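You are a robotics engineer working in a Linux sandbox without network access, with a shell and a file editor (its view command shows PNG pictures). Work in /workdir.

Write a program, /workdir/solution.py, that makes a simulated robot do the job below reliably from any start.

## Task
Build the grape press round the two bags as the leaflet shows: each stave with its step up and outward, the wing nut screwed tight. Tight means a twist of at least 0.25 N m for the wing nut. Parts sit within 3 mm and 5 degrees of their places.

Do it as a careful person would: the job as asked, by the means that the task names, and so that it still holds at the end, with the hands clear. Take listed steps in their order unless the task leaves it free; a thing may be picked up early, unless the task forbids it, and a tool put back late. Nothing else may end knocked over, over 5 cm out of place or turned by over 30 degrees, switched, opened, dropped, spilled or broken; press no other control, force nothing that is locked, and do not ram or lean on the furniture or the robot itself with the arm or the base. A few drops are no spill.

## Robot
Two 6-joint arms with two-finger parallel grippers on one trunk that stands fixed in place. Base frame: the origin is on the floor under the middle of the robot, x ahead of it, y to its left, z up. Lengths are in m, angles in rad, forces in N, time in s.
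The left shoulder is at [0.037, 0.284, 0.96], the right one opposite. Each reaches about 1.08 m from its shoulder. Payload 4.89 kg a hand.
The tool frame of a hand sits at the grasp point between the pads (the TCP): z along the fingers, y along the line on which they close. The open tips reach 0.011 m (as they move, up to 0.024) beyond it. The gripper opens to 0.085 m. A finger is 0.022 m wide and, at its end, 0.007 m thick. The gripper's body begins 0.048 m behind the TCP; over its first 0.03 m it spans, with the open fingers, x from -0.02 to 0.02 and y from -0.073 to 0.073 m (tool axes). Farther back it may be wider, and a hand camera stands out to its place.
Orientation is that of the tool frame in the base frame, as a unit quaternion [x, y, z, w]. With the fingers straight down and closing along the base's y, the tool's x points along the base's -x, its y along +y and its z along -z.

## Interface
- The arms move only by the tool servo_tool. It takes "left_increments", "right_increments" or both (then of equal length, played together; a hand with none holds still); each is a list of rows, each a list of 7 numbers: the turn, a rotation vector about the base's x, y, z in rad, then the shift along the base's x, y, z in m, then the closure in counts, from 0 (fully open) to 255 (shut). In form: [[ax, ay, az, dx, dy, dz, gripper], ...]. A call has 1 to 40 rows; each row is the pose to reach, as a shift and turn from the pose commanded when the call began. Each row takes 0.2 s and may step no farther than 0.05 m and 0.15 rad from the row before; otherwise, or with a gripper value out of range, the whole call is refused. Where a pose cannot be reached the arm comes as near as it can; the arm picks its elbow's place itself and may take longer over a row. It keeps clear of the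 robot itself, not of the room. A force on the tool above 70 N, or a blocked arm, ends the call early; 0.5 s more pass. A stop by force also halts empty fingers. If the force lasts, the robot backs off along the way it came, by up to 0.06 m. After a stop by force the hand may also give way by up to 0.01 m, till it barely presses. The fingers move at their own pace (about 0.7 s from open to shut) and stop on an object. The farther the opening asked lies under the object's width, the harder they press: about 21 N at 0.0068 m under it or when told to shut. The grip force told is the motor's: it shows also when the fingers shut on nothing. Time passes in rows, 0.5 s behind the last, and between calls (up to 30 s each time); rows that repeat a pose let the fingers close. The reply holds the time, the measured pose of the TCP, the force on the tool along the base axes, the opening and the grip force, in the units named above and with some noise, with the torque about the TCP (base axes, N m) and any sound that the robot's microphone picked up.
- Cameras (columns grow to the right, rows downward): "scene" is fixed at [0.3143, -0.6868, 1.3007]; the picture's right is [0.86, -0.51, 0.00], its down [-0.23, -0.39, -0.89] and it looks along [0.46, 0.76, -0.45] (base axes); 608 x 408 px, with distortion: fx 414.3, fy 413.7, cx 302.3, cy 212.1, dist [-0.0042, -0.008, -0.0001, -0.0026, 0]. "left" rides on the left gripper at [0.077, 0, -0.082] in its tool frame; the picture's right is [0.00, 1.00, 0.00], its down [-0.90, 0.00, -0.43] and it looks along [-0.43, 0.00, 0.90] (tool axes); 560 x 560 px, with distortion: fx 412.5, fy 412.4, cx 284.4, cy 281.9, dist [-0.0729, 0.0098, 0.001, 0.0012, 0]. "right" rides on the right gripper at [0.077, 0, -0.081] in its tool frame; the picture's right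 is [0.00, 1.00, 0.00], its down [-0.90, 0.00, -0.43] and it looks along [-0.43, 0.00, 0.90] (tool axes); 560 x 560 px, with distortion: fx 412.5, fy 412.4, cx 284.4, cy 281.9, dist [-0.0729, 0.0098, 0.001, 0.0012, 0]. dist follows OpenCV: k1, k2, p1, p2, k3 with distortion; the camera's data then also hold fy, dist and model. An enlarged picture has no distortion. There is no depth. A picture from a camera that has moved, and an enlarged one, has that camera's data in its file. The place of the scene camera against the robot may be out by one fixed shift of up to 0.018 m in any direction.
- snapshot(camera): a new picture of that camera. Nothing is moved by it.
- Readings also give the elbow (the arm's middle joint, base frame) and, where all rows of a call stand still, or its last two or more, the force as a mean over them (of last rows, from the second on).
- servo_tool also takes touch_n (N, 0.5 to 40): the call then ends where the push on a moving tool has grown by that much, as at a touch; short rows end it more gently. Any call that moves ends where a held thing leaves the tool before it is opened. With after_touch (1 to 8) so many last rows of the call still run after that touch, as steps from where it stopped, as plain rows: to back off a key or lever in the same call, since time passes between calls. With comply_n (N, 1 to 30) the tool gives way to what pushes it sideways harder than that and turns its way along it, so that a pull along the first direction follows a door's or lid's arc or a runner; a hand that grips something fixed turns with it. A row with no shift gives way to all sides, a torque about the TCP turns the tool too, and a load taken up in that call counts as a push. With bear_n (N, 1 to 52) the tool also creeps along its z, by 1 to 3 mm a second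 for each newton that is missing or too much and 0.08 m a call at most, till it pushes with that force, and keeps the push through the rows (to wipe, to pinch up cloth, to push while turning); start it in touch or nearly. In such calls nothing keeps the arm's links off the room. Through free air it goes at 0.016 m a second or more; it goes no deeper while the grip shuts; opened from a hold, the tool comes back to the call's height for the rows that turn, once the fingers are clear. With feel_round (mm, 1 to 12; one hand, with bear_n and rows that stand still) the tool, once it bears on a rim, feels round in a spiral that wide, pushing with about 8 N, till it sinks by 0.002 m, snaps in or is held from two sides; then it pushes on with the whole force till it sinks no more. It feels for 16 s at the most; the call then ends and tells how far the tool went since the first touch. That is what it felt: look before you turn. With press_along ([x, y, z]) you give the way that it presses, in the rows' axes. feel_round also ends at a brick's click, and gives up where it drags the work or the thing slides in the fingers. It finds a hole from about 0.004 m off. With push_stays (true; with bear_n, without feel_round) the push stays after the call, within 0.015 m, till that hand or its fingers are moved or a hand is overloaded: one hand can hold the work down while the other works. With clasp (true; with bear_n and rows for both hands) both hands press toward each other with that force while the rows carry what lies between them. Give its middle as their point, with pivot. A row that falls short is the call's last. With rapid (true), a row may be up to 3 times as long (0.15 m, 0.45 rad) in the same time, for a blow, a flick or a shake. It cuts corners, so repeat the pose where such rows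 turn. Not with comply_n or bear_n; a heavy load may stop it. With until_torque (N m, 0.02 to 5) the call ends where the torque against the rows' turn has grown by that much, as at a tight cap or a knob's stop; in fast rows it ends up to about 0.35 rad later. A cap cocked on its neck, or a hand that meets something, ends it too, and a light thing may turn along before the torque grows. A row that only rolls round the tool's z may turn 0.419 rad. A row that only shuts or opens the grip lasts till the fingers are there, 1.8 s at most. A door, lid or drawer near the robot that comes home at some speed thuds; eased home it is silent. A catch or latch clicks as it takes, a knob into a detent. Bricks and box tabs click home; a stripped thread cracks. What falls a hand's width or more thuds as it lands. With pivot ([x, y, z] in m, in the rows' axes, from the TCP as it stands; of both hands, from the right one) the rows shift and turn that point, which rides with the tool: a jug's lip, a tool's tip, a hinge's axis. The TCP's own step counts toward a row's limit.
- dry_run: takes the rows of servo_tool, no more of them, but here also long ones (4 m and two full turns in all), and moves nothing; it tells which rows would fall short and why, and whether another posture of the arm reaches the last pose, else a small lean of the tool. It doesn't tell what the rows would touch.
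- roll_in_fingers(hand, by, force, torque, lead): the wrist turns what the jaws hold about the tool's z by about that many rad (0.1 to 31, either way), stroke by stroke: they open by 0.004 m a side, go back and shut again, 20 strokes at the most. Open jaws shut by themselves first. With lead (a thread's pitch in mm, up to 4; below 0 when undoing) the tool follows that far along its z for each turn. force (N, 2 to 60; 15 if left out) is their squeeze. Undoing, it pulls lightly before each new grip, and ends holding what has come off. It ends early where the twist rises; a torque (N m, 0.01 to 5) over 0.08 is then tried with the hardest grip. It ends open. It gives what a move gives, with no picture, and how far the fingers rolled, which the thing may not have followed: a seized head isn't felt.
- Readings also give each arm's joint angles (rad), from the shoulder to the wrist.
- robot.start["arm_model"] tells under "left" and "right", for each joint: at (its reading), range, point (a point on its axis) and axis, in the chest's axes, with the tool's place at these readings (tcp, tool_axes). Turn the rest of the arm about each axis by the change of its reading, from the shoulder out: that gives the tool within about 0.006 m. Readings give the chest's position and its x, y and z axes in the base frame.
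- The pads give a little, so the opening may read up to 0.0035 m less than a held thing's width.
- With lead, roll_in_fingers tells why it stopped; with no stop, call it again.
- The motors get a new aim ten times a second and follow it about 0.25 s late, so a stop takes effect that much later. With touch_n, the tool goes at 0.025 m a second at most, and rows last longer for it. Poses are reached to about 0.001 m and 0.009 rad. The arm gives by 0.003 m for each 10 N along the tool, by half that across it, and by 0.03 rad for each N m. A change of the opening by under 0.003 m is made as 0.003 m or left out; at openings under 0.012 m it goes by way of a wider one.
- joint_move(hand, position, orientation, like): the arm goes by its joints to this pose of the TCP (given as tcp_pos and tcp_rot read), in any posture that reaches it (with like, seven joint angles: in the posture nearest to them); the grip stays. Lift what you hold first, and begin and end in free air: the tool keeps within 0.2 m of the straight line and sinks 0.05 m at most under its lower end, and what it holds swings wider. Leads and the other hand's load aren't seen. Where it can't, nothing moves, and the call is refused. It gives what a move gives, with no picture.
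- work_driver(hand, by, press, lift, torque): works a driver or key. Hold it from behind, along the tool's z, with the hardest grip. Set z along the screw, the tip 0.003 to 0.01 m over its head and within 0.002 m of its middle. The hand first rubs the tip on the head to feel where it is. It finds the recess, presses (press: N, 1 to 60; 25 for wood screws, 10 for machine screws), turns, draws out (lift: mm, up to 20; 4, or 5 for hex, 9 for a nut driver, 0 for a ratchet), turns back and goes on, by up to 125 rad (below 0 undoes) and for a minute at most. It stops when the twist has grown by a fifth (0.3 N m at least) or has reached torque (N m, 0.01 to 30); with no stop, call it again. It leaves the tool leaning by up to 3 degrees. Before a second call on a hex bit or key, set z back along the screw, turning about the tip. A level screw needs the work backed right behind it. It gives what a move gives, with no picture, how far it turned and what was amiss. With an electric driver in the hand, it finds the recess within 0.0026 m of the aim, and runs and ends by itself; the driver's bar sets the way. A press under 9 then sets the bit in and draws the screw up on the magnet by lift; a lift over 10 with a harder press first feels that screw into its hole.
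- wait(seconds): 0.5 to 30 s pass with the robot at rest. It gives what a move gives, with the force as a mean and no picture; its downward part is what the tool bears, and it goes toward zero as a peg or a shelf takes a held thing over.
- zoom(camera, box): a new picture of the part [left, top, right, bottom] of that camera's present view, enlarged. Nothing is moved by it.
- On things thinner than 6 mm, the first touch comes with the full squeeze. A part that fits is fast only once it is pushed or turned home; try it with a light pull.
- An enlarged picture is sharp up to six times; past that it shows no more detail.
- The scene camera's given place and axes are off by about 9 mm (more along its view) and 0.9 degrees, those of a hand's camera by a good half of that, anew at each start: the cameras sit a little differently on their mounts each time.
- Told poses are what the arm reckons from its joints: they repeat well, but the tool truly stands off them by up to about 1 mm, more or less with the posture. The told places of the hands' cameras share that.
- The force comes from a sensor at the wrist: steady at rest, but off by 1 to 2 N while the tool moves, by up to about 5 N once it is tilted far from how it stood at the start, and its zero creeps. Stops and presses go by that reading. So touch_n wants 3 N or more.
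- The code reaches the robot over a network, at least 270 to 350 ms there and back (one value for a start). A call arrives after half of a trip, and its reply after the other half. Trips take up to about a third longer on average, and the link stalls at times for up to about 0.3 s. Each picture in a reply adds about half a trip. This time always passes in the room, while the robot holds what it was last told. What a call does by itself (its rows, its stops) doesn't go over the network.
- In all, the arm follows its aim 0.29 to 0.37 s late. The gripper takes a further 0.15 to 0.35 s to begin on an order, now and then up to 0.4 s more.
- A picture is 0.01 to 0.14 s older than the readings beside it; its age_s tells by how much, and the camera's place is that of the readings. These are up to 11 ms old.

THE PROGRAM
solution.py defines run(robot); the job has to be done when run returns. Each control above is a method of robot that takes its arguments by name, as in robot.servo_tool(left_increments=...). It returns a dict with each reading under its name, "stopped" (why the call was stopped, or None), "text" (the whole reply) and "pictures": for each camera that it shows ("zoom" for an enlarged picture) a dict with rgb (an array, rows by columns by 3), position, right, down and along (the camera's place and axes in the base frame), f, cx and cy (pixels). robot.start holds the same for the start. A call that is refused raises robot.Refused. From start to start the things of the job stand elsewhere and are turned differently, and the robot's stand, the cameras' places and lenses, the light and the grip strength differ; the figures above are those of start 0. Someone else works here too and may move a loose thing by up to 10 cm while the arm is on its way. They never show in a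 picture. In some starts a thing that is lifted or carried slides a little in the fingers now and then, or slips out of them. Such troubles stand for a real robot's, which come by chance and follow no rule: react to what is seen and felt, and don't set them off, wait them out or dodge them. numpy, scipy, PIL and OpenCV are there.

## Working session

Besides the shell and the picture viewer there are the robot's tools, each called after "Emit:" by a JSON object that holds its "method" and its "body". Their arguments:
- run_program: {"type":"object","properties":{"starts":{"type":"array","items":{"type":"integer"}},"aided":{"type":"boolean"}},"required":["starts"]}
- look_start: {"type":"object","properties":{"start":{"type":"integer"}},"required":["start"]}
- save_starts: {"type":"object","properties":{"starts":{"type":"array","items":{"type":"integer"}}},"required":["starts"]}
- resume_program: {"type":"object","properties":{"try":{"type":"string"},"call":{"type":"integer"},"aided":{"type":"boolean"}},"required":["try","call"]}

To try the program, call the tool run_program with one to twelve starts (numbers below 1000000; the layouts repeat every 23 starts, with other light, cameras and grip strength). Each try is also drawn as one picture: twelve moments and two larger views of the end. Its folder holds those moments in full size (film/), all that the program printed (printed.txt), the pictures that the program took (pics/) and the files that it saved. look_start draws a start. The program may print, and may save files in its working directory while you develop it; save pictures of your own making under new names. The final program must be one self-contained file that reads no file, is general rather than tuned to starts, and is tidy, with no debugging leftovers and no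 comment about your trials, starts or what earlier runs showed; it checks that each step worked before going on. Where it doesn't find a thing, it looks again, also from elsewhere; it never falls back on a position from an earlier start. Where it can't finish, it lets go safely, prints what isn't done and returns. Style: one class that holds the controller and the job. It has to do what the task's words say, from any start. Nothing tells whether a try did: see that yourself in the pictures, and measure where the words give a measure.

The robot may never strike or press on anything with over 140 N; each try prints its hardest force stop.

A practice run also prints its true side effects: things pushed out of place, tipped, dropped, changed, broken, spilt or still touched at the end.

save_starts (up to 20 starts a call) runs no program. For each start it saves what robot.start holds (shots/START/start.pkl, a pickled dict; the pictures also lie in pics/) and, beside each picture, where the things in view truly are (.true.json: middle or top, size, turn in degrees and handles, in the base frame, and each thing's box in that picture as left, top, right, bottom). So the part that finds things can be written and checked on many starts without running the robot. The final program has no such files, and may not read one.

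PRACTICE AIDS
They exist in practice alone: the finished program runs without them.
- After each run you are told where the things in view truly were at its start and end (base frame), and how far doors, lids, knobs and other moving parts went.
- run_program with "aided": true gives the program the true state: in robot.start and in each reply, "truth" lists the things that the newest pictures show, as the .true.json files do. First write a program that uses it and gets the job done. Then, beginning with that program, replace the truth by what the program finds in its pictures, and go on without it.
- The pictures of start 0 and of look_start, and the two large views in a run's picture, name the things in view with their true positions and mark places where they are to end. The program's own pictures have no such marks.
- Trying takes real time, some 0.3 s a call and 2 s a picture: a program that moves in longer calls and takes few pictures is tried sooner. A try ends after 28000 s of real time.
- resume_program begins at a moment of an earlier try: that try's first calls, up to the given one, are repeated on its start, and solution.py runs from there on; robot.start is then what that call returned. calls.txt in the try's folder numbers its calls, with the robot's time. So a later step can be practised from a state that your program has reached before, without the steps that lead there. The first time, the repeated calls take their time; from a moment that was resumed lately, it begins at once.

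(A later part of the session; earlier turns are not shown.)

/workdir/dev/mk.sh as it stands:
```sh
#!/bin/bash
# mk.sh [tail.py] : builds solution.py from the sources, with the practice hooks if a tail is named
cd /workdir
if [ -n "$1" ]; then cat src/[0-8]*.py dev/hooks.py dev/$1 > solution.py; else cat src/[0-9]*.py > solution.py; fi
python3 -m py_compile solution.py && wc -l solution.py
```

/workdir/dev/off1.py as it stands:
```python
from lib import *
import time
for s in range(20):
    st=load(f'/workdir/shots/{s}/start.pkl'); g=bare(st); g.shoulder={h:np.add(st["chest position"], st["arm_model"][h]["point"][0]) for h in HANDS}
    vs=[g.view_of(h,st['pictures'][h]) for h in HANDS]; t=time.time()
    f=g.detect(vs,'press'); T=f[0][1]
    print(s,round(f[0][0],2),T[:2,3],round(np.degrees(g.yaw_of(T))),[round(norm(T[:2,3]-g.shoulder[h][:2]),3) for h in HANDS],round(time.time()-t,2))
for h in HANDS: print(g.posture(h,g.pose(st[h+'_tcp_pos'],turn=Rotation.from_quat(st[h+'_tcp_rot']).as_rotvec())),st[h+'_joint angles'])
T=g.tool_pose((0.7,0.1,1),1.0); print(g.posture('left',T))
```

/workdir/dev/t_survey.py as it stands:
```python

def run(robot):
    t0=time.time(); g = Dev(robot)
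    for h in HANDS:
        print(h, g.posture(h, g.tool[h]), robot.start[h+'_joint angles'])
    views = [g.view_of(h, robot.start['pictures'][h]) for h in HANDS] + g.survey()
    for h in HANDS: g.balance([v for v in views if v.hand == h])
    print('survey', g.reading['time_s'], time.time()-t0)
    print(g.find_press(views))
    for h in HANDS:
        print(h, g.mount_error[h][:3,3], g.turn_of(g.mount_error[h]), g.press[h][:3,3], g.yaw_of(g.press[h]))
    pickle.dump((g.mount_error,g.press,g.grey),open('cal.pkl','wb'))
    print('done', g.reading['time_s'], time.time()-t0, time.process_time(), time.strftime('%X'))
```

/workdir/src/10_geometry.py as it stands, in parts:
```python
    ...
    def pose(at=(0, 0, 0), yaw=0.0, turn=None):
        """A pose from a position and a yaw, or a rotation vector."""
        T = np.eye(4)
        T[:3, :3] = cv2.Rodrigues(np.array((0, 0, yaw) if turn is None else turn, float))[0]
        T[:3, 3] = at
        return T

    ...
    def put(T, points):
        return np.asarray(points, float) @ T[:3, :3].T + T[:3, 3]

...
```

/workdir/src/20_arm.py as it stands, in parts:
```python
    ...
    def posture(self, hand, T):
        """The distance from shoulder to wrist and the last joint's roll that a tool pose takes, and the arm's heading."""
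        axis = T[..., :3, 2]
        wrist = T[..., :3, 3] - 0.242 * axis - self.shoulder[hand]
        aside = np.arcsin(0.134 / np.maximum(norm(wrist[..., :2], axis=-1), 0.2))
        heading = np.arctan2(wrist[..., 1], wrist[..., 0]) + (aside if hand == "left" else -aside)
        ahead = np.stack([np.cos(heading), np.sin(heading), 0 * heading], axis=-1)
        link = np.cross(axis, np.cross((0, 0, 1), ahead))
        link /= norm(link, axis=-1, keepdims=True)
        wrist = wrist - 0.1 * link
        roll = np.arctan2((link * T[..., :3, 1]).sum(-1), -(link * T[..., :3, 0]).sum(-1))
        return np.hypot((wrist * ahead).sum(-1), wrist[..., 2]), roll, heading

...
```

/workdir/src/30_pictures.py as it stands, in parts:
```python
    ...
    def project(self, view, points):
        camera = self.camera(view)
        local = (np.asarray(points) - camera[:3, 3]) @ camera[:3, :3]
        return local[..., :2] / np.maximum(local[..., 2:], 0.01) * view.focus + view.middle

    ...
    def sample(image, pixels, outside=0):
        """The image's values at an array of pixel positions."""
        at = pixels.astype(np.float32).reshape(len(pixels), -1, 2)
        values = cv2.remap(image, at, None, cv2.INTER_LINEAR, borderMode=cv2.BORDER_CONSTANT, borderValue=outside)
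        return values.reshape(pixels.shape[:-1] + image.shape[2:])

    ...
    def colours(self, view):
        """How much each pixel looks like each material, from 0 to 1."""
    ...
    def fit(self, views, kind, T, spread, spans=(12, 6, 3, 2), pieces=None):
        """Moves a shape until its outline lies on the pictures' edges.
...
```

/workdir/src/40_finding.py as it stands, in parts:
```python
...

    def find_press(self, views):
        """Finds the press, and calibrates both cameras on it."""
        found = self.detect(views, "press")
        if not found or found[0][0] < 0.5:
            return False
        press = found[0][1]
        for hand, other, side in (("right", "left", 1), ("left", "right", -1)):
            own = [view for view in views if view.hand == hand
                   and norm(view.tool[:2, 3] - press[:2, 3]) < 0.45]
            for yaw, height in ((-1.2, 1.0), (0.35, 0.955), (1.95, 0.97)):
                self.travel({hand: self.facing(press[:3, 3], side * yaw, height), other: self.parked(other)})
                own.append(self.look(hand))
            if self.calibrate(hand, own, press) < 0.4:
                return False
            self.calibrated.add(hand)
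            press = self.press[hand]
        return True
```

```bash
cd /workdir/src; python3 - <<'E'
s=open('20_arm.py').read()
s=s.replace("roll = np.arctan2((link * T[..., :3, 1]).sum(-1), -(link * T[..., :3, 0]).sum(-1))","roll = np.arctan2(-(link * T[..., :3, 1]).sum(-1), -(link * T[..., :3, 0]).sum(-1))")
open('20_arm.py','w').write(s)
s=open('40_finding.py').read()
s=s.replace('''        press = found[0][1]
        for hand''','''        press = self.turned_press(views, found[0][1])
        for hand''')
s=s.replace('''    def find_press(''','''    def turned_press(self, views, press):
        """The press's pose, turned about its axis till the spout and the feet fall on red."""
        spout = [(-r, 0, 0.035) for r in (0.104, 0.108, 0.112)]
        feet = [self.put(self.pose(yaw=k * 2 * np.pi / 3), (0.118, y, 0.004)) for k in range(3) for y in (-0.007, 0.007)]
        yaws, score = np.radians(np.arange(-180, 180, 2)), 0
        for view in views:
            seen, support = self.fit([view], "press", press, (0.02, 0.02, 1e-5, 1e-5, 1e-5, 1e-5), (20, 10, 5),
                                     self.shapes["press"][:1])
            marks = np.array([self.put(seen @ self.pose(yaw=yaw), spout + feet) for yaw in yaws])
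            score += support * self.sample(self.colours(view)["red"], self.project(view, marks)).sum(axis=1)
        return press @ self.pose(yaw=yaws[np.argmax(score)])

    def find_press(''')
open('40_finding.py','w').write(s)
E
cd ../dev; sed -i "s/T=f\[0\]\[1\]/T=g.turned_press(vs,f[0][1])/" off1.py; python3 off1.py | cut -c1-32 | tr '\n' ';'; ./mk.sh t_survey.py
```

```text
0 0.85 [0.7825 0.148 ] 0 [np.flo;1 0.71 [0.7875 0.0577] -1 [np.fl;2 0.75 [0.7735 0.052 ] -1 [np.fl;3 0.86 [0.7927 0.1498] 2 [np.flo;4 0.84 [0.7825 0.094 ] 0 [np.flo;5 0.71 [0.799  0.1523] -1 [np.fl;6 0.74 [ 0.8027 -0.0458] -2 [np.;7 0.87 [0.7846 0.0556] 1 [np.flo;8 0.73 [0.7835 0.0497] -1 [np.fl;9 0.81 [0.7967 0.0402] 0 [np.flo;10 0.86 [0.789  0.1043] 1 [np.fl;11 0.66 [0.7755 0.0597] -1 [np.f;12 0.76 [0.789  0.0463] 1 [np.fl;13 0.61 [0.7818 0.0622] -1 [np.f;14 0.85 [0.7885 0.1543] -121 [np;15 0.53 [0.7835 0.1697] -1 [np.f;16 0.53 [ 0.7848 -0.0018] 0 [np.;17 0.77 [0.8005 0.048 ] 0 [np.fl;18 0.65 [0.7795 0.06  ] 0 [np.fl;19 0.83 [0.7915 0.0517] -1 [np.f;(np.float64(0.6126653883478997),;(np.float64(0.5565089841715667),;(np.float64(0.6656596625228743),;587 solution.py
```

Emit:
{"method": "run_program", "body": {"starts": [2,5,8,14]}}

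```text
start 2: the program ran to its end; ended at 29 s after 18 calls; force stops 0; side effects: none; picture: runs/007_start2/film.png
truly, at the start (base frame, m): grape bag middle [0.957, 0.042, 0.774], turned 51.0 degrees; grape bag middle [0.868, -0.363, 0.774], turned -26.0 degrees; basket stave middle [0.775, 0.415, 0.8], turned 180.0 degrees; basket stave middle [0.775, 0.379, 0.8], turned 180.0 degrees; basket stave middle [0.775, 0.343, 0.8], turned 180.0 degrees; basket stave middle [0.775, 0.307, 0.8], turned 180.0 degrees; basket stave middle [0.775, 0.271, 0.8], turned 180.0 degrees; basket stave middle [0.775, 0.235, 0.8], turned 180.0 degrees; basket stave middle [0.791, -0.089, 0.8], turned 0.0 degrees; basket stave middle [0.791, -0.125, 0.8], turned 0.0 degrees; basket stave middle [0.791, -0.161, 0.8], turned 0.0 degrees; basket stave middle [0.79, -0.197, 0.8], turned 0.0 degrees; basket stave middle [0.79, -0.233, 0.8], turned 0.0 degrees; basket stave middle [0.79, -0.269, 0.8], turned 0.0 degrees; iron hoop middle [0.93, 0.44, 0.748], turned -51.0 degrees; half round board middle [0.954, -0.172, 0.754], turned 63.0 degrees
truly, at the end (base frame, m): grape bag middle [0.957, 0.042, 0.774], turned 51.0 degrees; grape bag middle [0.868, -0.363, 0.774], turned -26.0 degrees; basket stave middle [0.775, 0.415, 0.8], turned 180.0 degrees; basket stave middle [0.775, 0.379, 0.8], turned 180.0 degrees; basket stave middle [0.775, 0.343, 0.8], turned 180.0 degrees; basket stave middle [0.775, 0.307, 0.8], turned 180.0 degrees; basket stave middle [0.775, 0.271, 0.8], turned 180.0 degrees; basket stave middle [0.775, 0.235, 0.8], turned 180.0 degrees; basket stave middle [0.791, -0.089, 0.8], turned 0.0 degrees; basket stave middle [0.791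, -0.125, 0.8], turned 0.0 degrees; basket stave middle [0.791, -0.161, 0.8], turned 0.0 degrees; basket stave middle [0.79, -0.197, 0.8], turned 0.0 degrees; basket stave middle [0.79, -0.233, 0.8], turned 0.0 degrees; basket stave middle [0.79, -0.269, 0.8], turned 0.0 degrees; iron hoop middle [0.93, 0.44, 0.748], turned -51.0 degrees; half round board middle [0.954, -0.172, 0.754], turned 63.0 degrees
left (np.float64(0.6224339223479993), np.float64(0.24400913399328847), np.float64(-0.24400913399328844)) [0.244, 0.079, 0.0, 1.41, 1.489, 1.571, 0.244]
right (np.float64(0.5831182423079778), np.float64(-0.031707868114688786), np.float64(0.031707868114688786)) [0.031, -0.127, 0.0, 1.553, 1.428, 1.571, 0.031]
survey 6.5 41.80159401893616
True
left [0.0023 0.0043 0.0074] [-0.0137 -0.0012 -0.0079] [0.7898 0.0498 0.74  ] -0.0005548571743046795
right [ 0.0035 -0.0045  0.0008] [-0.0028 -0.0038 -0.0025] [0.7894 0.0505 0.74  ] -0.0005991233996457009
done 28.8 153.73752641677856 1.727111359 09:51:41

start 5: the program ran to its end; ended at 30 s after 18 calls; force stops 0; side effects: none; picture: runs/007_start5/film.png
truly, at the start (base frame, m): grape bag middle [0.976, -0.142, 0.774], turned -121.0 degrees; grape bag middle [0.968, 0.032, 0.774], turned -78.0 degrees; basket stave middle [0.727, 0.463, 0.8], turned 162.0 degrees; basket stave middle [0.716, 0.429, 0.8], turned 162.0 degrees; basket stave middle [0.705, 0.395, 0.8], turned 162.0 degrees; basket stave middle [0.694, 0.36, 0.8], turned 162.0 degrees; basket stave middle [0.683, 0.326, 0.8], turned 162.0 degrees; basket stave middle [0.672, 0.292, 0.8], turned 162.0 degrees; basket stave middle [0.784, 0.001, 0.8], turned -3.0 degrees; basket stave middle [0.782, -0.035, 0.8], turned -3.0 degrees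; basket stave middle [0.781, -0.071, 0.8], turned -3.0 degrees; basket stave middle [0.779, -0.107, 0.8], turned -3.0 degrees; basket stave middle [0.777, -0.143, 0.8], turned -3.0 degrees; basket stave middle [0.776, -0.179, 0.8], turned -3.0 degrees; iron hoop middle [0.848, 0.427, 0.748], turned 89.0 degrees; half round board middle [0.666, 0.085, 0.754], turned 92.0 degrees
truly, at the end (base frame, m): grape bag middle [0.976, -0.142, 0.774], turned -121.0 degrees; grape bag middle [0.968, 0.032, 0.774], turned -78.0 degrees; basket stave middle [0.727, 0.463, 0.8], turned 162.0 degrees; basket stave middle [0.716, 0.429, 0.8], turned 162.0 degrees; basket stave middle [0.705, 0.395, 0.8], turned 162.0 degrees; basket stave middle [0.694, 0.36, 0.8], turned 162.0 degrees; basket stave middle [0.683, 0.326, 0.8], turned 162.0 degrees; basket stave middle [0.672, 0.292, 0.8], turned 162.0 degrees; basket stave middle [0.784, 0.001, 0.8], turned -3.0 degrees; basket stave middle [0.782, -0.035, 0.8], turned -3.0 degrees; basket stave middle [0.781, -0.071, 0.8], turned -3.0 degrees; basket stave middle [0.779, -0.107, 0.8], turned -3.0 degrees; basket stave middle [0.777, -0.143, 0.8], turned -3.0 degrees; basket stave middle [0.776, -0.179, 0.8], turned -3.0 degrees; iron hoop middle [0.848, 0.427, 0.748], turned 89.0 degrees; half round board middle [0.666, 0.085, 0.754], turned 92.0 degrees
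left (np.float64(0.5648988268829349), np.float64(0.04982734260374988), np.float64(-0.04982724311402781)) [0.051, 0.035, 0.0, 1.616, 1.651, 1.569, 0.051]
right (np.float64(0.5519545948379215), np.float64(-0.033092025686375724), np.float64(0.03109202635304198)) [0.031, -0.014, 0.0, 1.658, 1.644, 1.571, 0.031]
survey 6.3 41.29179382324219
True
left [-0.0023 -0.0072  0.0004] [-0.0019  0.0015  0.0051] [0.7905 0.1501 0.74  ] -0.0007064522703473254
right [-0.0025  0.0027 -0.0115] [-0.0063  0.0041  0.0052] [0.7894 0.1497 0.74  ] 0.0007978482524889591
done 29.4 155.12119507789612 1.74176837 09:51:43

start 8: the program ran to its end; ended at 30 s after 18 calls; force stops 0; side effects: none; picture: runs/007_start8/film.png
truly, at the start (base frame, m): grape bag middle [1.001, -0.062, 0.774], turned 88.0 degrees; grape bag middle [0.993, -0.38, 0.774], turned 49.0 degrees; basket stave middle [0.782, 0.365, 0.8], turned 180.0 degrees; basket stave middle [0.781, 0.329, 0.8], turned 180.0 degrees; basket stave middle [0.781, 0.293, 0.8], turned 180.0 degrees; basket stave middle [0.781, 0.257, 0.8], turned 180.0 degrees; basket stave middle [0.781, 0.221, 0.8], turned 180.0 degrees; basket stave middle [0.78, 0.185, 0.8], turned 180.0 degrees; basket stave middle [0.832, -0.093, 0.8], turned 5.0 degrees; basket stave middle [0.835, -0.129, 0.8], turned 5.0 degrees; basket stave middle [0.838, -0.165, 0.8], turned 5.0 degrees; basket stave middle [0.841, -0.201, 0.8], turned 5.0 degrees; basket stave middle [0.844, -0.237, 0.8], turned 5.0 degrees; basket stave middle [0.847, -0.273, 0.8], turned 5.0 degrees; iron hoop middle [0.945, 0.371, 0.748], turned 101.0 degrees; half round board middle [0.728, -0.147, 0.754], turned -136.0 degrees
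truly, at the end (base frame, m): grape bag middle [1.001, -0.062, 0.774], turned 88.0 degrees; grape bag middle [0.993, -0.38, 0.774], turned 49.0 degrees; basket stave middle [0.782, 0.365, 0.8], turned 180.0 degrees; basket stave middle [0.781, 0.329, 0.8], turned 180.0 degrees; basket stave middle [0.781, 0.293, 0.8], turned 180.0 degrees; basket stave middle [0.781, 0.257, 0.8], turned 180.0 degrees; basket stave middle [0.781, 0.221, 0.8], turned 180.0 degrees; basket stave middle [0.78, 0.185, 0.8], turned 180.0 degrees; basket stave middle [0.832, -0.093, 0.8], turned 5.0 degrees; basket stave middle [0.835, -0.129, 0.8], turned 5.0 degrees; basket stave middle [0.838, -0.165, 0.8], turned 5.0 degrees; basket stave middle [0.841, -0.201, 0.8], turned 5.0 degrees; basket stave middle [0.844, -0.237, 0.8], turned 5.0 degrees; basket stave middle [0.847, -0.273, 0.8], turned 5.0 degrees; iron hoop middle [0.945, 0.371, 0.748], turned 101.0 degrees; half round board middle [0.728, -0.147, 0.754], turned -136.0 degrees
left (np.float64(0.5929904796545776), np.float64(0.2705847039959638), np.float64(-0.2705847039959638)) [0.271, 0.105, 0.0, 1.518, 1.623, 1.571, 0.271]
right (np.float64(0.5861227475781569), np.float64(-0.12618982296078257), np.float64(0.12618982296078257)) [0.126, 0.096, 0.0, 1.543, 1.637, 1.571, 0.127]
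survey 6.4 42.144638538360596
True
left [ 0.0066 -0.0034  0.0025] [-0.012  -0.0023 -0.0087] [0.7899 0.0498 0.74  ] -0.0030909399424642716
right [ 0.0042 -0.0077  0.0034] [ 0.0003  0.0116 -0.0043] [0.7906 0.0494 0.74  ] -0.0007023371114141249
done 29.5 160.66020321846008 1.71264365 09:51:43

start 14: the program ran to its end; ended at 30 s after 18 calls; force stops 0; side effects: none; picture: runs/007_start14/film.png
truly, at the start (base frame, m): grape bag middle [0.73, -0.11, 0.774], turned 90.0 degrees; grape bag middle [0.97, -0.24, 0.774], turned 172.0 degrees; basket stave middle [0.793, 0.547, 0.8], turned 171.0 degrees; basket stave middle [0.787, 0.512, 0.8], turned 171.0 degrees; basket stave middle [0.781, 0.476, 0.8], turned 171.0 degrees; basket stave middle [0.776, 0.44, 0.8], turned 171.0 degrees; basket stave middle [0.77, 0.405, 0.8], turned 171.0 degrees; basket stave middle [0.764, 0.369, 0.8], turned 171.0 degrees; basket stave middle [0.791, 0.013, 0.8], turned 2.0 degrees; basket stave middle [0.792, -0.023, 0.8], turned 2.0 degrees; basket stave middle [0.794, -0.059, 0.8], turned 2.0 degrees; basket stave middle [0.795, -0.094, 0.8], turned 2.0 degrees; basket stave middle [0.797, -0.13, 0.8], turned 2.0 degrees; basket stave middle [0.798, -0.166, 0.8], turned 2.0 degrees; iron hoop middle [0.994, 0.424, 0.748], turned -93.0 degrees; half round board middle [0.68, 0.245, 0.754], turned -85.0 degrees
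truly, at the end (base frame, m): grape bag middle [0.73, -0.11, 0.774], turned 90.0 degrees; grape bag middle [0.97, -0.24, 0.774], turned 172.0 degrees; basket stave middle [0.793, 0.547, 0.8], turned 171.0 degrees; basket stave middle [0.787, 0.512, 0.8], turned 171.0 degrees; basket stave middle [0.781, 0.476, 0.8], turned 171.0 degrees; basket stave middle [0.776, 0.44, 0.8], turned 171.0 degrees; basket stave middle [0.77, 0.405, 0.8], turned 171.0 degrees; basket stave middle [0.764, 0.369, 0.8], turned 171.0 degrees; basket stave middle [0.791, 0.013, 0.8], turned 2.0 degrees; basket stave middle [0.792, -0.023, 0.8], turned 2.0 degrees; basket stave middle [0.794, -0.059, 0.8], turned 2.0 degrees; basket stave middle [0.795, -0.094, 0.8], turned 2.0 degrees; basket stave middle [0.797, -0.13, 0.8], turned 2.0 degrees; basket stave middle [0.798, -0.166, 0.8], turned 2.0 degrees; iron hoop middle [0.994, 0.424, 0.748], turned -93.0 degrees; half round board middle [0.68, 0.245, 0.754], turned -85.0 degrees
left (np.float64(0.5602984126940639), np.float64(0.17406172021210842), np.float64(-0.17406172021210842)) [0.175, 0.005, 0.0, 1.63, 1.635, 1.571, 0.175]
right (np.float64(0.6034985767592856), np.float64(-0.10441794609217492), np.float64(0.10441794609217492)) [0.105, -0.056, 0.0, 1.48, 1.424, 1.571, 0.105]
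survey 6.3 41.49556922912598
True
left [ 0.0006 -0.001   0.0072] [-0.0069 -0.0058 -0.0002] [0.7904 0.1506 0.74  ] -2.095192538866757
right [ 0.001  -0.0019  0.0038] [0.0072 0.0089 0.007 ] [0.7898 0.1504 0.74  ] -2.093362795879807
done 29.3 155.14765000343323 1.731609 09:51:43
```

```bash
cd /workdir/runs; tail -n 5 */printed.txt | tail -n 28 | cut -c1-200
```

```text
==> 007_start14/printed.txt <==
survey 6.3 41.49556922912598
True
left [ 0.0006 -0.001   0.0072] [-0.0069 -0.0058 -0.0002] [0.7904 0.1506 0.74  ] -2.095192538866757
right [ 0.001  -0.0019  0.0038] [0.0072 0.0089 0.007 ] [0.7898 0.1504 0.74  ] -2.093362795879807
done 29.3 155.14765000343323 1.731609 09:51:43

==> 007_start2/printed.txt <==
survey 6.5 41.80159401893616
True
left [0.0023 0.0043 0.0074] [-0.0137 -0.0012 -0.0079] [0.7898 0.0498 0.74  ] -0.0005548571743046795
right [ 0.0035 -0.0045  0.0008] [-0.0028 -0.0038 -0.0025] [0.7894 0.0505 0.74  ] -0.0005991233996457009
done 28.8 153.73752641677856 1.727111359 09:51:41

==> 007_start5/printed.txt <==
survey 6.3 41.29179382324219
True
left [-0.0023 -0.0072  0.0004] [-0.0019  0.0015  0.0051] [0.7905 0.1501 0.74  ] -0.0007064522703473254
right [-0.0025  0.0027 -0.0115] [-0.0063  0.0041  0.0052] [0.7894 0.1497 0.74  ] 0.0007978482524889591
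done 29.4 155.12119507789612 1.74176837 09:51:43

==> 007_start8/printed.txt <==
survey 6.4 42.144638538360596
True
left [ 0.0066 -0.0034  0.0025] [-0.012  -0.0023 -0.0087] [0.7899 0.0498 0.74  ] -0.0030909399424642716
right [ 0.0042 -0.0077  0.0034] [ 0.0003  0.0116 -0.0043] [0.7906 0.0494 0.74  ] -0.0007023371114141249
done 29.5 160.66020321846008 1.71264365 09:51:43
```

```bash
cd /workdir; ls; ls src dev runs; wc -l src/*; cat src/00_head.py src/05_init.py src/10_geometry.py src/20_arm.py
```

```text
__pycache__
dev
pics
runs
shots
solution.py
src
start0
dev:
ba.py
base.py
col.py
dims.py
fitpress.py
fp2.py
geo.py
hooks.py
lib.py
m2.py
meas.py
mk.sh
mont.py
off1.py
rect.py
sheet.py
sheet_left.png
sheet_right.png
sheet_scene.png
t_survey.py
v.png

runs:
002_start1
003_start2
004_start2
005_start2
006_start2
007_start14
007_start2
007_start5
007_start8

src:
00_head.py
05_init.py
10_geometry.py
20_arm.py
30_pictures.py
40_finding.py
   37 src/00_head.py
   16 src/05_init.py
   89 src/10_geometry.py
  117 src/20_arm.py
  163 src/30_pictures.py
  133 src/40_finding.py
  555 total
"""Builds the grape press: bags, staves, hoop, boards, block and wing nut, in the leaflet's order.

Every part is known as a set of convex pieces. These serve to find it in the hand cameras'
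pictures (colour first, then its outline), to plan grips that are in reach and clear of the rest,
and to see how it sits in the fingers and in the press. Poses are 4 x 4 matrices in the base frame.
"""
from types import SimpleNamespace as Record

import cv2
import numpy as np
from numpy.linalg import inv, norm
from scipy.optimize import least_squares, linear_sum_assignment
from scipy.spatial.transform import Rotation

HANDS = ("left", "right")
TABLE = 0.74                          # height of the table top
AREA = (0.58, 1.16, -0.66, 0.78)      # where parts may lie: x from, x to, y from, y to

# The press, from the table up; its x axis points away from the spout.
FLOOR = 0.030
RING_TOP = 0.0535
SPINDLE_TOP = 0.181
SOCKET_RADIUS = 0.061
STAVE_PITCH = 0.036                   # between the slots of a rack
RACK_FLOOR = 0.006
THREAD_PITCH = 0.004

TRAVEL = TABLE + SPINDLE_TOP + 0.014  # nothing that travels hangs lower than this
FULL_REACH = 0.808                    # from shoulder to wrist, with the elbow still a little bent
FULL_ROLL = 2.95                      # of the last joint, either way
OPEN = 0.085

COLOUR = {"press": "red", "nut": "red", "bag": "purple", "hoop": "black",
          "stave": "wood", "board": "wood", "block": "wood", "rack": "wood"}


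class GrapePress:
    def __init__(self, robot):
        self.robot = robot
        self.shapes = self.part_shapes()
        self.tool, self.width, self.reading = {}, {}, None
        self.note(robot.start)
        self.opening = dict.fromkeys(HANDS, OPEN)           # as ordered
        self.held = dict.fromkeys(HANDS)                    # the part in a hand, and its pose in the tool frame
        self.shoulder = {hand: np.add(robot.start["chest position"], robot.start["arm_model"][hand]["point"][0])
                         for hand in HANDS}
        self.mount = {hand: inv(self.tool[hand]) @ self.told_camera(robot.start["pictures"][hand]) for hand in HANDS}
        self.mount_error = {hand: np.eye(4) for hand in HANDS}
        self.calibrated = set()
        self.grey = {}
        self.press = {}                                     # its pose as each arm reckons it
        self.things = []                                    # all else on the table

    # ------------------------------------------------------------------ geometry

    @staticmethod
    def pose(at=(0, 0, 0), yaw=0.0, turn=None):
        """A pose from a position and a yaw, or a rotation vector."""
        T = np.eye(4)
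        T[:3, :3] = cv2.Rodrigues(np.array((0, 0, yaw) if turn is None else turn, float))[0]
        T[:3, 3] = at
        return T

    @staticmethod
    def put(T, points):
        return np.asarray(points, float) @ T[:3, :3].T + T[:3, 3]

    @staticmethod
    def turn_of(T):
        return Rotation.from_matrix(T[:3, :3]).as_rotvec()

    @staticmethod
    def yaw_of(T):
        return np.arctan2(T[1, 0], T[0, 0])

    @staticmethod
    def wrap(angle):
        return (angle + np.pi) % (2 * np.pi) - np.pi

    @staticmethod
    def prism(outline, low, high):
        """Corners of an upright prism, from measures in mm."""
        return np.array([(x, y, z) for z in (low, high) for x, y in outline]) / 1000

    @classmethod
    def box(cls, xs, ys, zs):
        return cls.prism([(x, y) for x in xs for y in ys], *zs)

    @staticmethod
    def arc(radius, corners, half=np.pi):
        angles = np.linspace(-half, half, corners + 1)
        return np.c_[radius * np.cos(angles), radius * np.sin(angles)]

    @classmethod
    def part_shapes(cls):
        """Convex pieces of each kind of thing. Bags and boards have their origin on the press's axis."""
        prism, box, arc = cls.prism, cls.box, cls.arc

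        def segment(radius, flat):
            return arc(radius, 16, np.arccos(flat / radius))

        inner, outer = arc(64.2, 36), arc(66.7, 36)
        spout = prism(arc(6, 12), -117, -90)[:, [2, 0, 1]] + (0, 0, 0.035)
        wing = np.r_[box((-4, 4), (15, 26.5), (12, 30.5)), box((-2, 2), (13, 29), (12, 30.5)),
                     box((-2, 2), (15, 26.5), (9.5, 33))]
        feet = [cls.put(cls.pose(yaw=k * 2 * np.pi / 3), box((70, 122), (-11, 11), (0, 4))) for k in range(3)]
        return {
            "press": [np.r_[prism(arc(96, 48), 32, 47.4), prism(arc(90, 48), 27, 32)],
                      cls.put(cls.pose(yaw=np.pi / 12), prism(arc(72, 12), 30, RING_TOP * 1000)),
                      prism(arc(7, 12), 30, SPINDLE_TOP * 1000), spout] + feet,
            "bag": [np.r_[prism(segment(49.5, 9.5), 2, 58), prism(segment(44, 12), 0, 65)]],
            "stave": [box((-5, 5), (-12.5, 12.5), (0, 84)),
                      np.r_[box((-5, 1), (-12.5, 12.5), (84, 103)), box((-5, -2), (-12.5, 12.5), (103, 108))]],
            "rack": [box((-21, 21), (-104.7, 104.7), (0, 25.5))],
            "hoop": [prism(np.r_[inner[k:k + 2], outer[k:k + 2]], 0, 15.5) for k in range(36)]
                    + [box((-5.8, 5.8), (side * 66, side * 89.6), (0.5, 15)) for side in (-1, 1)],
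            "board": [prism(segment(54, 9), 0, 12), box((18, 30), (-30, 30), (12, 28))],
            "block": [prism(arc(29, 32), 0, 30)],
            "nut": [prism(arc(20, 24), 0, 4.7), prism(arc(14, 24), 4.7, 26)] + [wing, wing * (1, -1, 1)],
        }

    @staticmethod
    def tip(width):
        """How far the finger tips reach beyond the tool's centre point at this opening."""
        return np.sqrt(0.0575 ** 2 - (width / 2 - 0.0055) ** 2) - 0.033

    @classmethod
    def hand_shape(cls, width):
        """Convex pieces of the hand at this opening, in the tool frame; the two pads come first."""
        box, y, z = cls.box, width * 500, cls.tip(width) * 1000
        elbow_y, elbow_z = np.interp(y, (0, 20, 42.5), (56, 62, 63)), np.interp(y, (0, 20, 42.5), (-63, -74, -87))
        knuckle = box((-14.5, 14.5), (y + 1, y + 14), (z - 50, z - 38))
        joint = box((-14.5, 14.5), (y + 19, y + 31), (z - 57, z - 45))
        finger = [box((-11, 11), (y, y + 8), (z - 38, z)),
                  np.r_[box((-8, 8), (y + 7, y + 13), (z - 38, z - 5)), knuckle, joint],
                  np.r_[knuckle, box((-19.5, 19.5), (7, 20), (-84, -62))],
                  np.r_[joint, box((-14, 14), (elbow_y - 24, elbow_y + 7), (elbow_z - 7, elbow_z + 6))]]
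        return [piece * (1, side, 1) for piece in finger for side in (1, -1)] + [
            np.r_[box((-18, 18), (-23, 23), (-60, -48)), box((-21, 21), (-44, 44), (-105, -76))],
            cls.prism(cls.arc(41, 12), -200, -92), cls.prism(cls.arc(62, 12), -300, -185),
            box((-57, -28), (-18, 18), (-130, -88)), box((35, 102), (-16, 16), (-130, -84))]

    # ------------------------------------------------------------------ the arms

    def note(self, reading):
        self.reading = reading
        for hand in HANDS:
            turn = Rotation.from_quat(reading[hand + "_tcp_rot"]).as_rotvec()
            self.tool[hand] = self.pose(reading[hand + "_tcp_pos"], turn=turn)
            self.width[hand] = max(reading[hand + "_width"], 0.0)
        return reading

    @classmethod
    def tool_pose(cls, at, yaw=0.0, lean=(0, 0)):
        """Fingers down and the camera on the robot's side, turned by yaw, then leant by a level rotation vector."""
        return cls.pose(at, turn=(*lean, 0)) @ cls.pose(yaw=yaw) @ np.diag([-1.0, 1, -1, 1])

    def posture(self, hand, T):
        """The distance from shoulder to wrist and the last joint's roll that a tool pose takes, and the arm's heading."""
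        axis = T[..., :3, 2]
        wrist = T[..., :3, 3] - 0.242 * axis - self.shoulder[hand]
        aside = np.arcsin(0.134 / np.maximum(norm(wrist[..., :2], axis=-1), 0.2))
        heading = np.arctan2(wrist[..., 1], wrist[..., 0]) + (aside if hand == "left" else -aside)
        ahead = np.stack([np.cos(heading), np.sin(heading), 0 * heading], axis=-1)
        link = np.cross(axis, np.cross((0, 0, 1), ahead))
        link /= norm(link, axis=-1, keepdims=True)
        wrist = wrist - 0.1 * link
        roll = np.arctan2(-(link * T[..., :3, 1]).sum(-1), -(link * T[..., :3, 0]).sum(-1))
        return np.hypot((wrist * ahead).sum(-1), wrist[..., 2]), roll, heading

    def reaches(self, hand, T, spare=0.0):
        stretch, roll, _ = self.posture(hand, T)
        return (stretch < FULL_REACH - spare) & (abs(roll) < FULL_ROLL)

    def lowest(self, hand):
        """Points in the tool frame that may hang lowest: the pads, the camera and what is held."""
        pieces = self.hand_shape(self.width[hand])
        points = pieces[:4] + pieces[-2:]
        if self.held[hand]:
            points.append(self.put(self.held[hand].seat, np.vstack(self.shapes[self.held[hand].part.kind])))
        return np.vstack(points)

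    def within_reach(self, hand, T, points):
        """The pose, leant away from the shoulder about its lowest point as far as the arm's length asks."""
        leant = T
        for angle in np.arange(0.01, 0.8, 0.01):
            stretch, _, heading = self.posture(hand, leant)
            if stretch <= FULL_REACH:
                break
            hanging = self.put(T, points)
            foot = hanging[hanging[:, 2] < hanging[:, 2].min() + 0.004].mean(axis=0)
            leant = self.pose(foot, turn=angle * np.array([np.sin(heading), -np.cos(heading), 0])) @ self.pose(-foot) @ T
            leant[2, 3] += max(0, hanging[:, 2].min() - self.put(leant, points)[:, 2].min() - 0.002)
        return leant

    def raised(self, hand, T, level=TRAVEL):
        """The pose moved up, where need be, till nothing on the hand hangs below that level."""
        return self.pose((0, 0, max(0, level - self.put(T, self.lowest(hand))[:, 2].min()))) @ T

    def way(self, hand, goals, step, turn):
        """Poses from the present one through the goals, the wrist rolling within its range."""
        def numbers(T):
            swing = np.cross((0, 0, -1), T[:3, 2])
            lean = swing * np.arccos(np.clip(-T[2, 2], -1, 1)) / max(norm(swing), 1e-9)
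            yaw = self.yaw_of(self.pose(turn=-lean) @ T @ np.diag([-1.0, 1, -1, 1]))
            _, roll, heading = self.posture(hand, T)
            return np.r_[T[:3, 3], heading + roll + self.wrap(yaw - heading - roll), lean[:2]]

        poses, points, here = [], self.lowest(hand), numbers(self.tool[hand])
        for goal in goals:
            there = numbers(goal)
            count = int(max(norm((there - here)[:3]) / step, norm((there - here)[3:]) / turn)) + 1
            for v in np.linspace(here, there, count + 1)[1:]:
                poses.append(self.within_reach(hand, self.tool_pose(v[:3], v[3], v[4:]), points))
            here = there
        return poses

    def play(self, ways, **options):
        """Runs the hands through their poses, together; a number among them sets a new opening."""
        longest = (0.14, 0.42) if options.get("rapid") else (0.048, 0.145)
        ways = {hand: list(way) for hand, way in ways.items()}
        while any(ways.values()):
            rows = {}
            for hand, way in ways.items():
                start, last, rows[hand] = self.tool[hand], np.zeros(6), []
                while way and len(rows[hand]) < 36:
                    goal = way.pop(0)
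                    if np.isscalar(goal):
                        self.opening[hand], row = goal, last
                    else:
                        turn = self.turn_of(goal @ inv(start))
                        other = turn * (1 - 2 * np.pi / max(norm(turn), 1e-9))
                        row = np.r_[min(turn, other, key=lambda t: norm(t - last[:3])), goal[:3, 3] - start[:3, 3]]
                    count = int(max(norm((row - last)[3:]) / longest[0], norm((row - last)[:3]) / longest[1])) + 1
                    rows[hand] += [[*map(float, r), self.closure(hand)] for r in np.linspace(last, row, count + 1)[1:]]
                    last = row
                    if norm(last[:3]) > 3.6:
                        break
            length = max(map(len, rows.values()))
            increments = {hand + "_increments": r + r[-1:] * (length - len(r)) for hand, r in rows.items() if r}
            if self.note(self.robot.servo_tool(**increments, **options))["stopped"]:
                break
        return self.reading["stopped"]

    def closure(self, hand):
        return int(round(255 * (1 - np.clip(self.opening[hand], 0, OPEN) / OPEN)))

    def travel(self, goals):
        """Brings hands to these poses by a way that clears the things on the table."""
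        ways = {}
        for hand, goal in goals.items():
            corners = [self.raised(hand, self.tool[hand]), self.raised(hand, goal), goal]
            ways[hand] = self.way(hand, corners, 0.055, 0.3)
            ways[hand].append(ways[hand][-1])
        return self.play(ways, rapid=True)

    def parked(self, hand):
        return self.tool_pose((0.52, 0.40 if hand == "left" else -0.40, 1.10))
```

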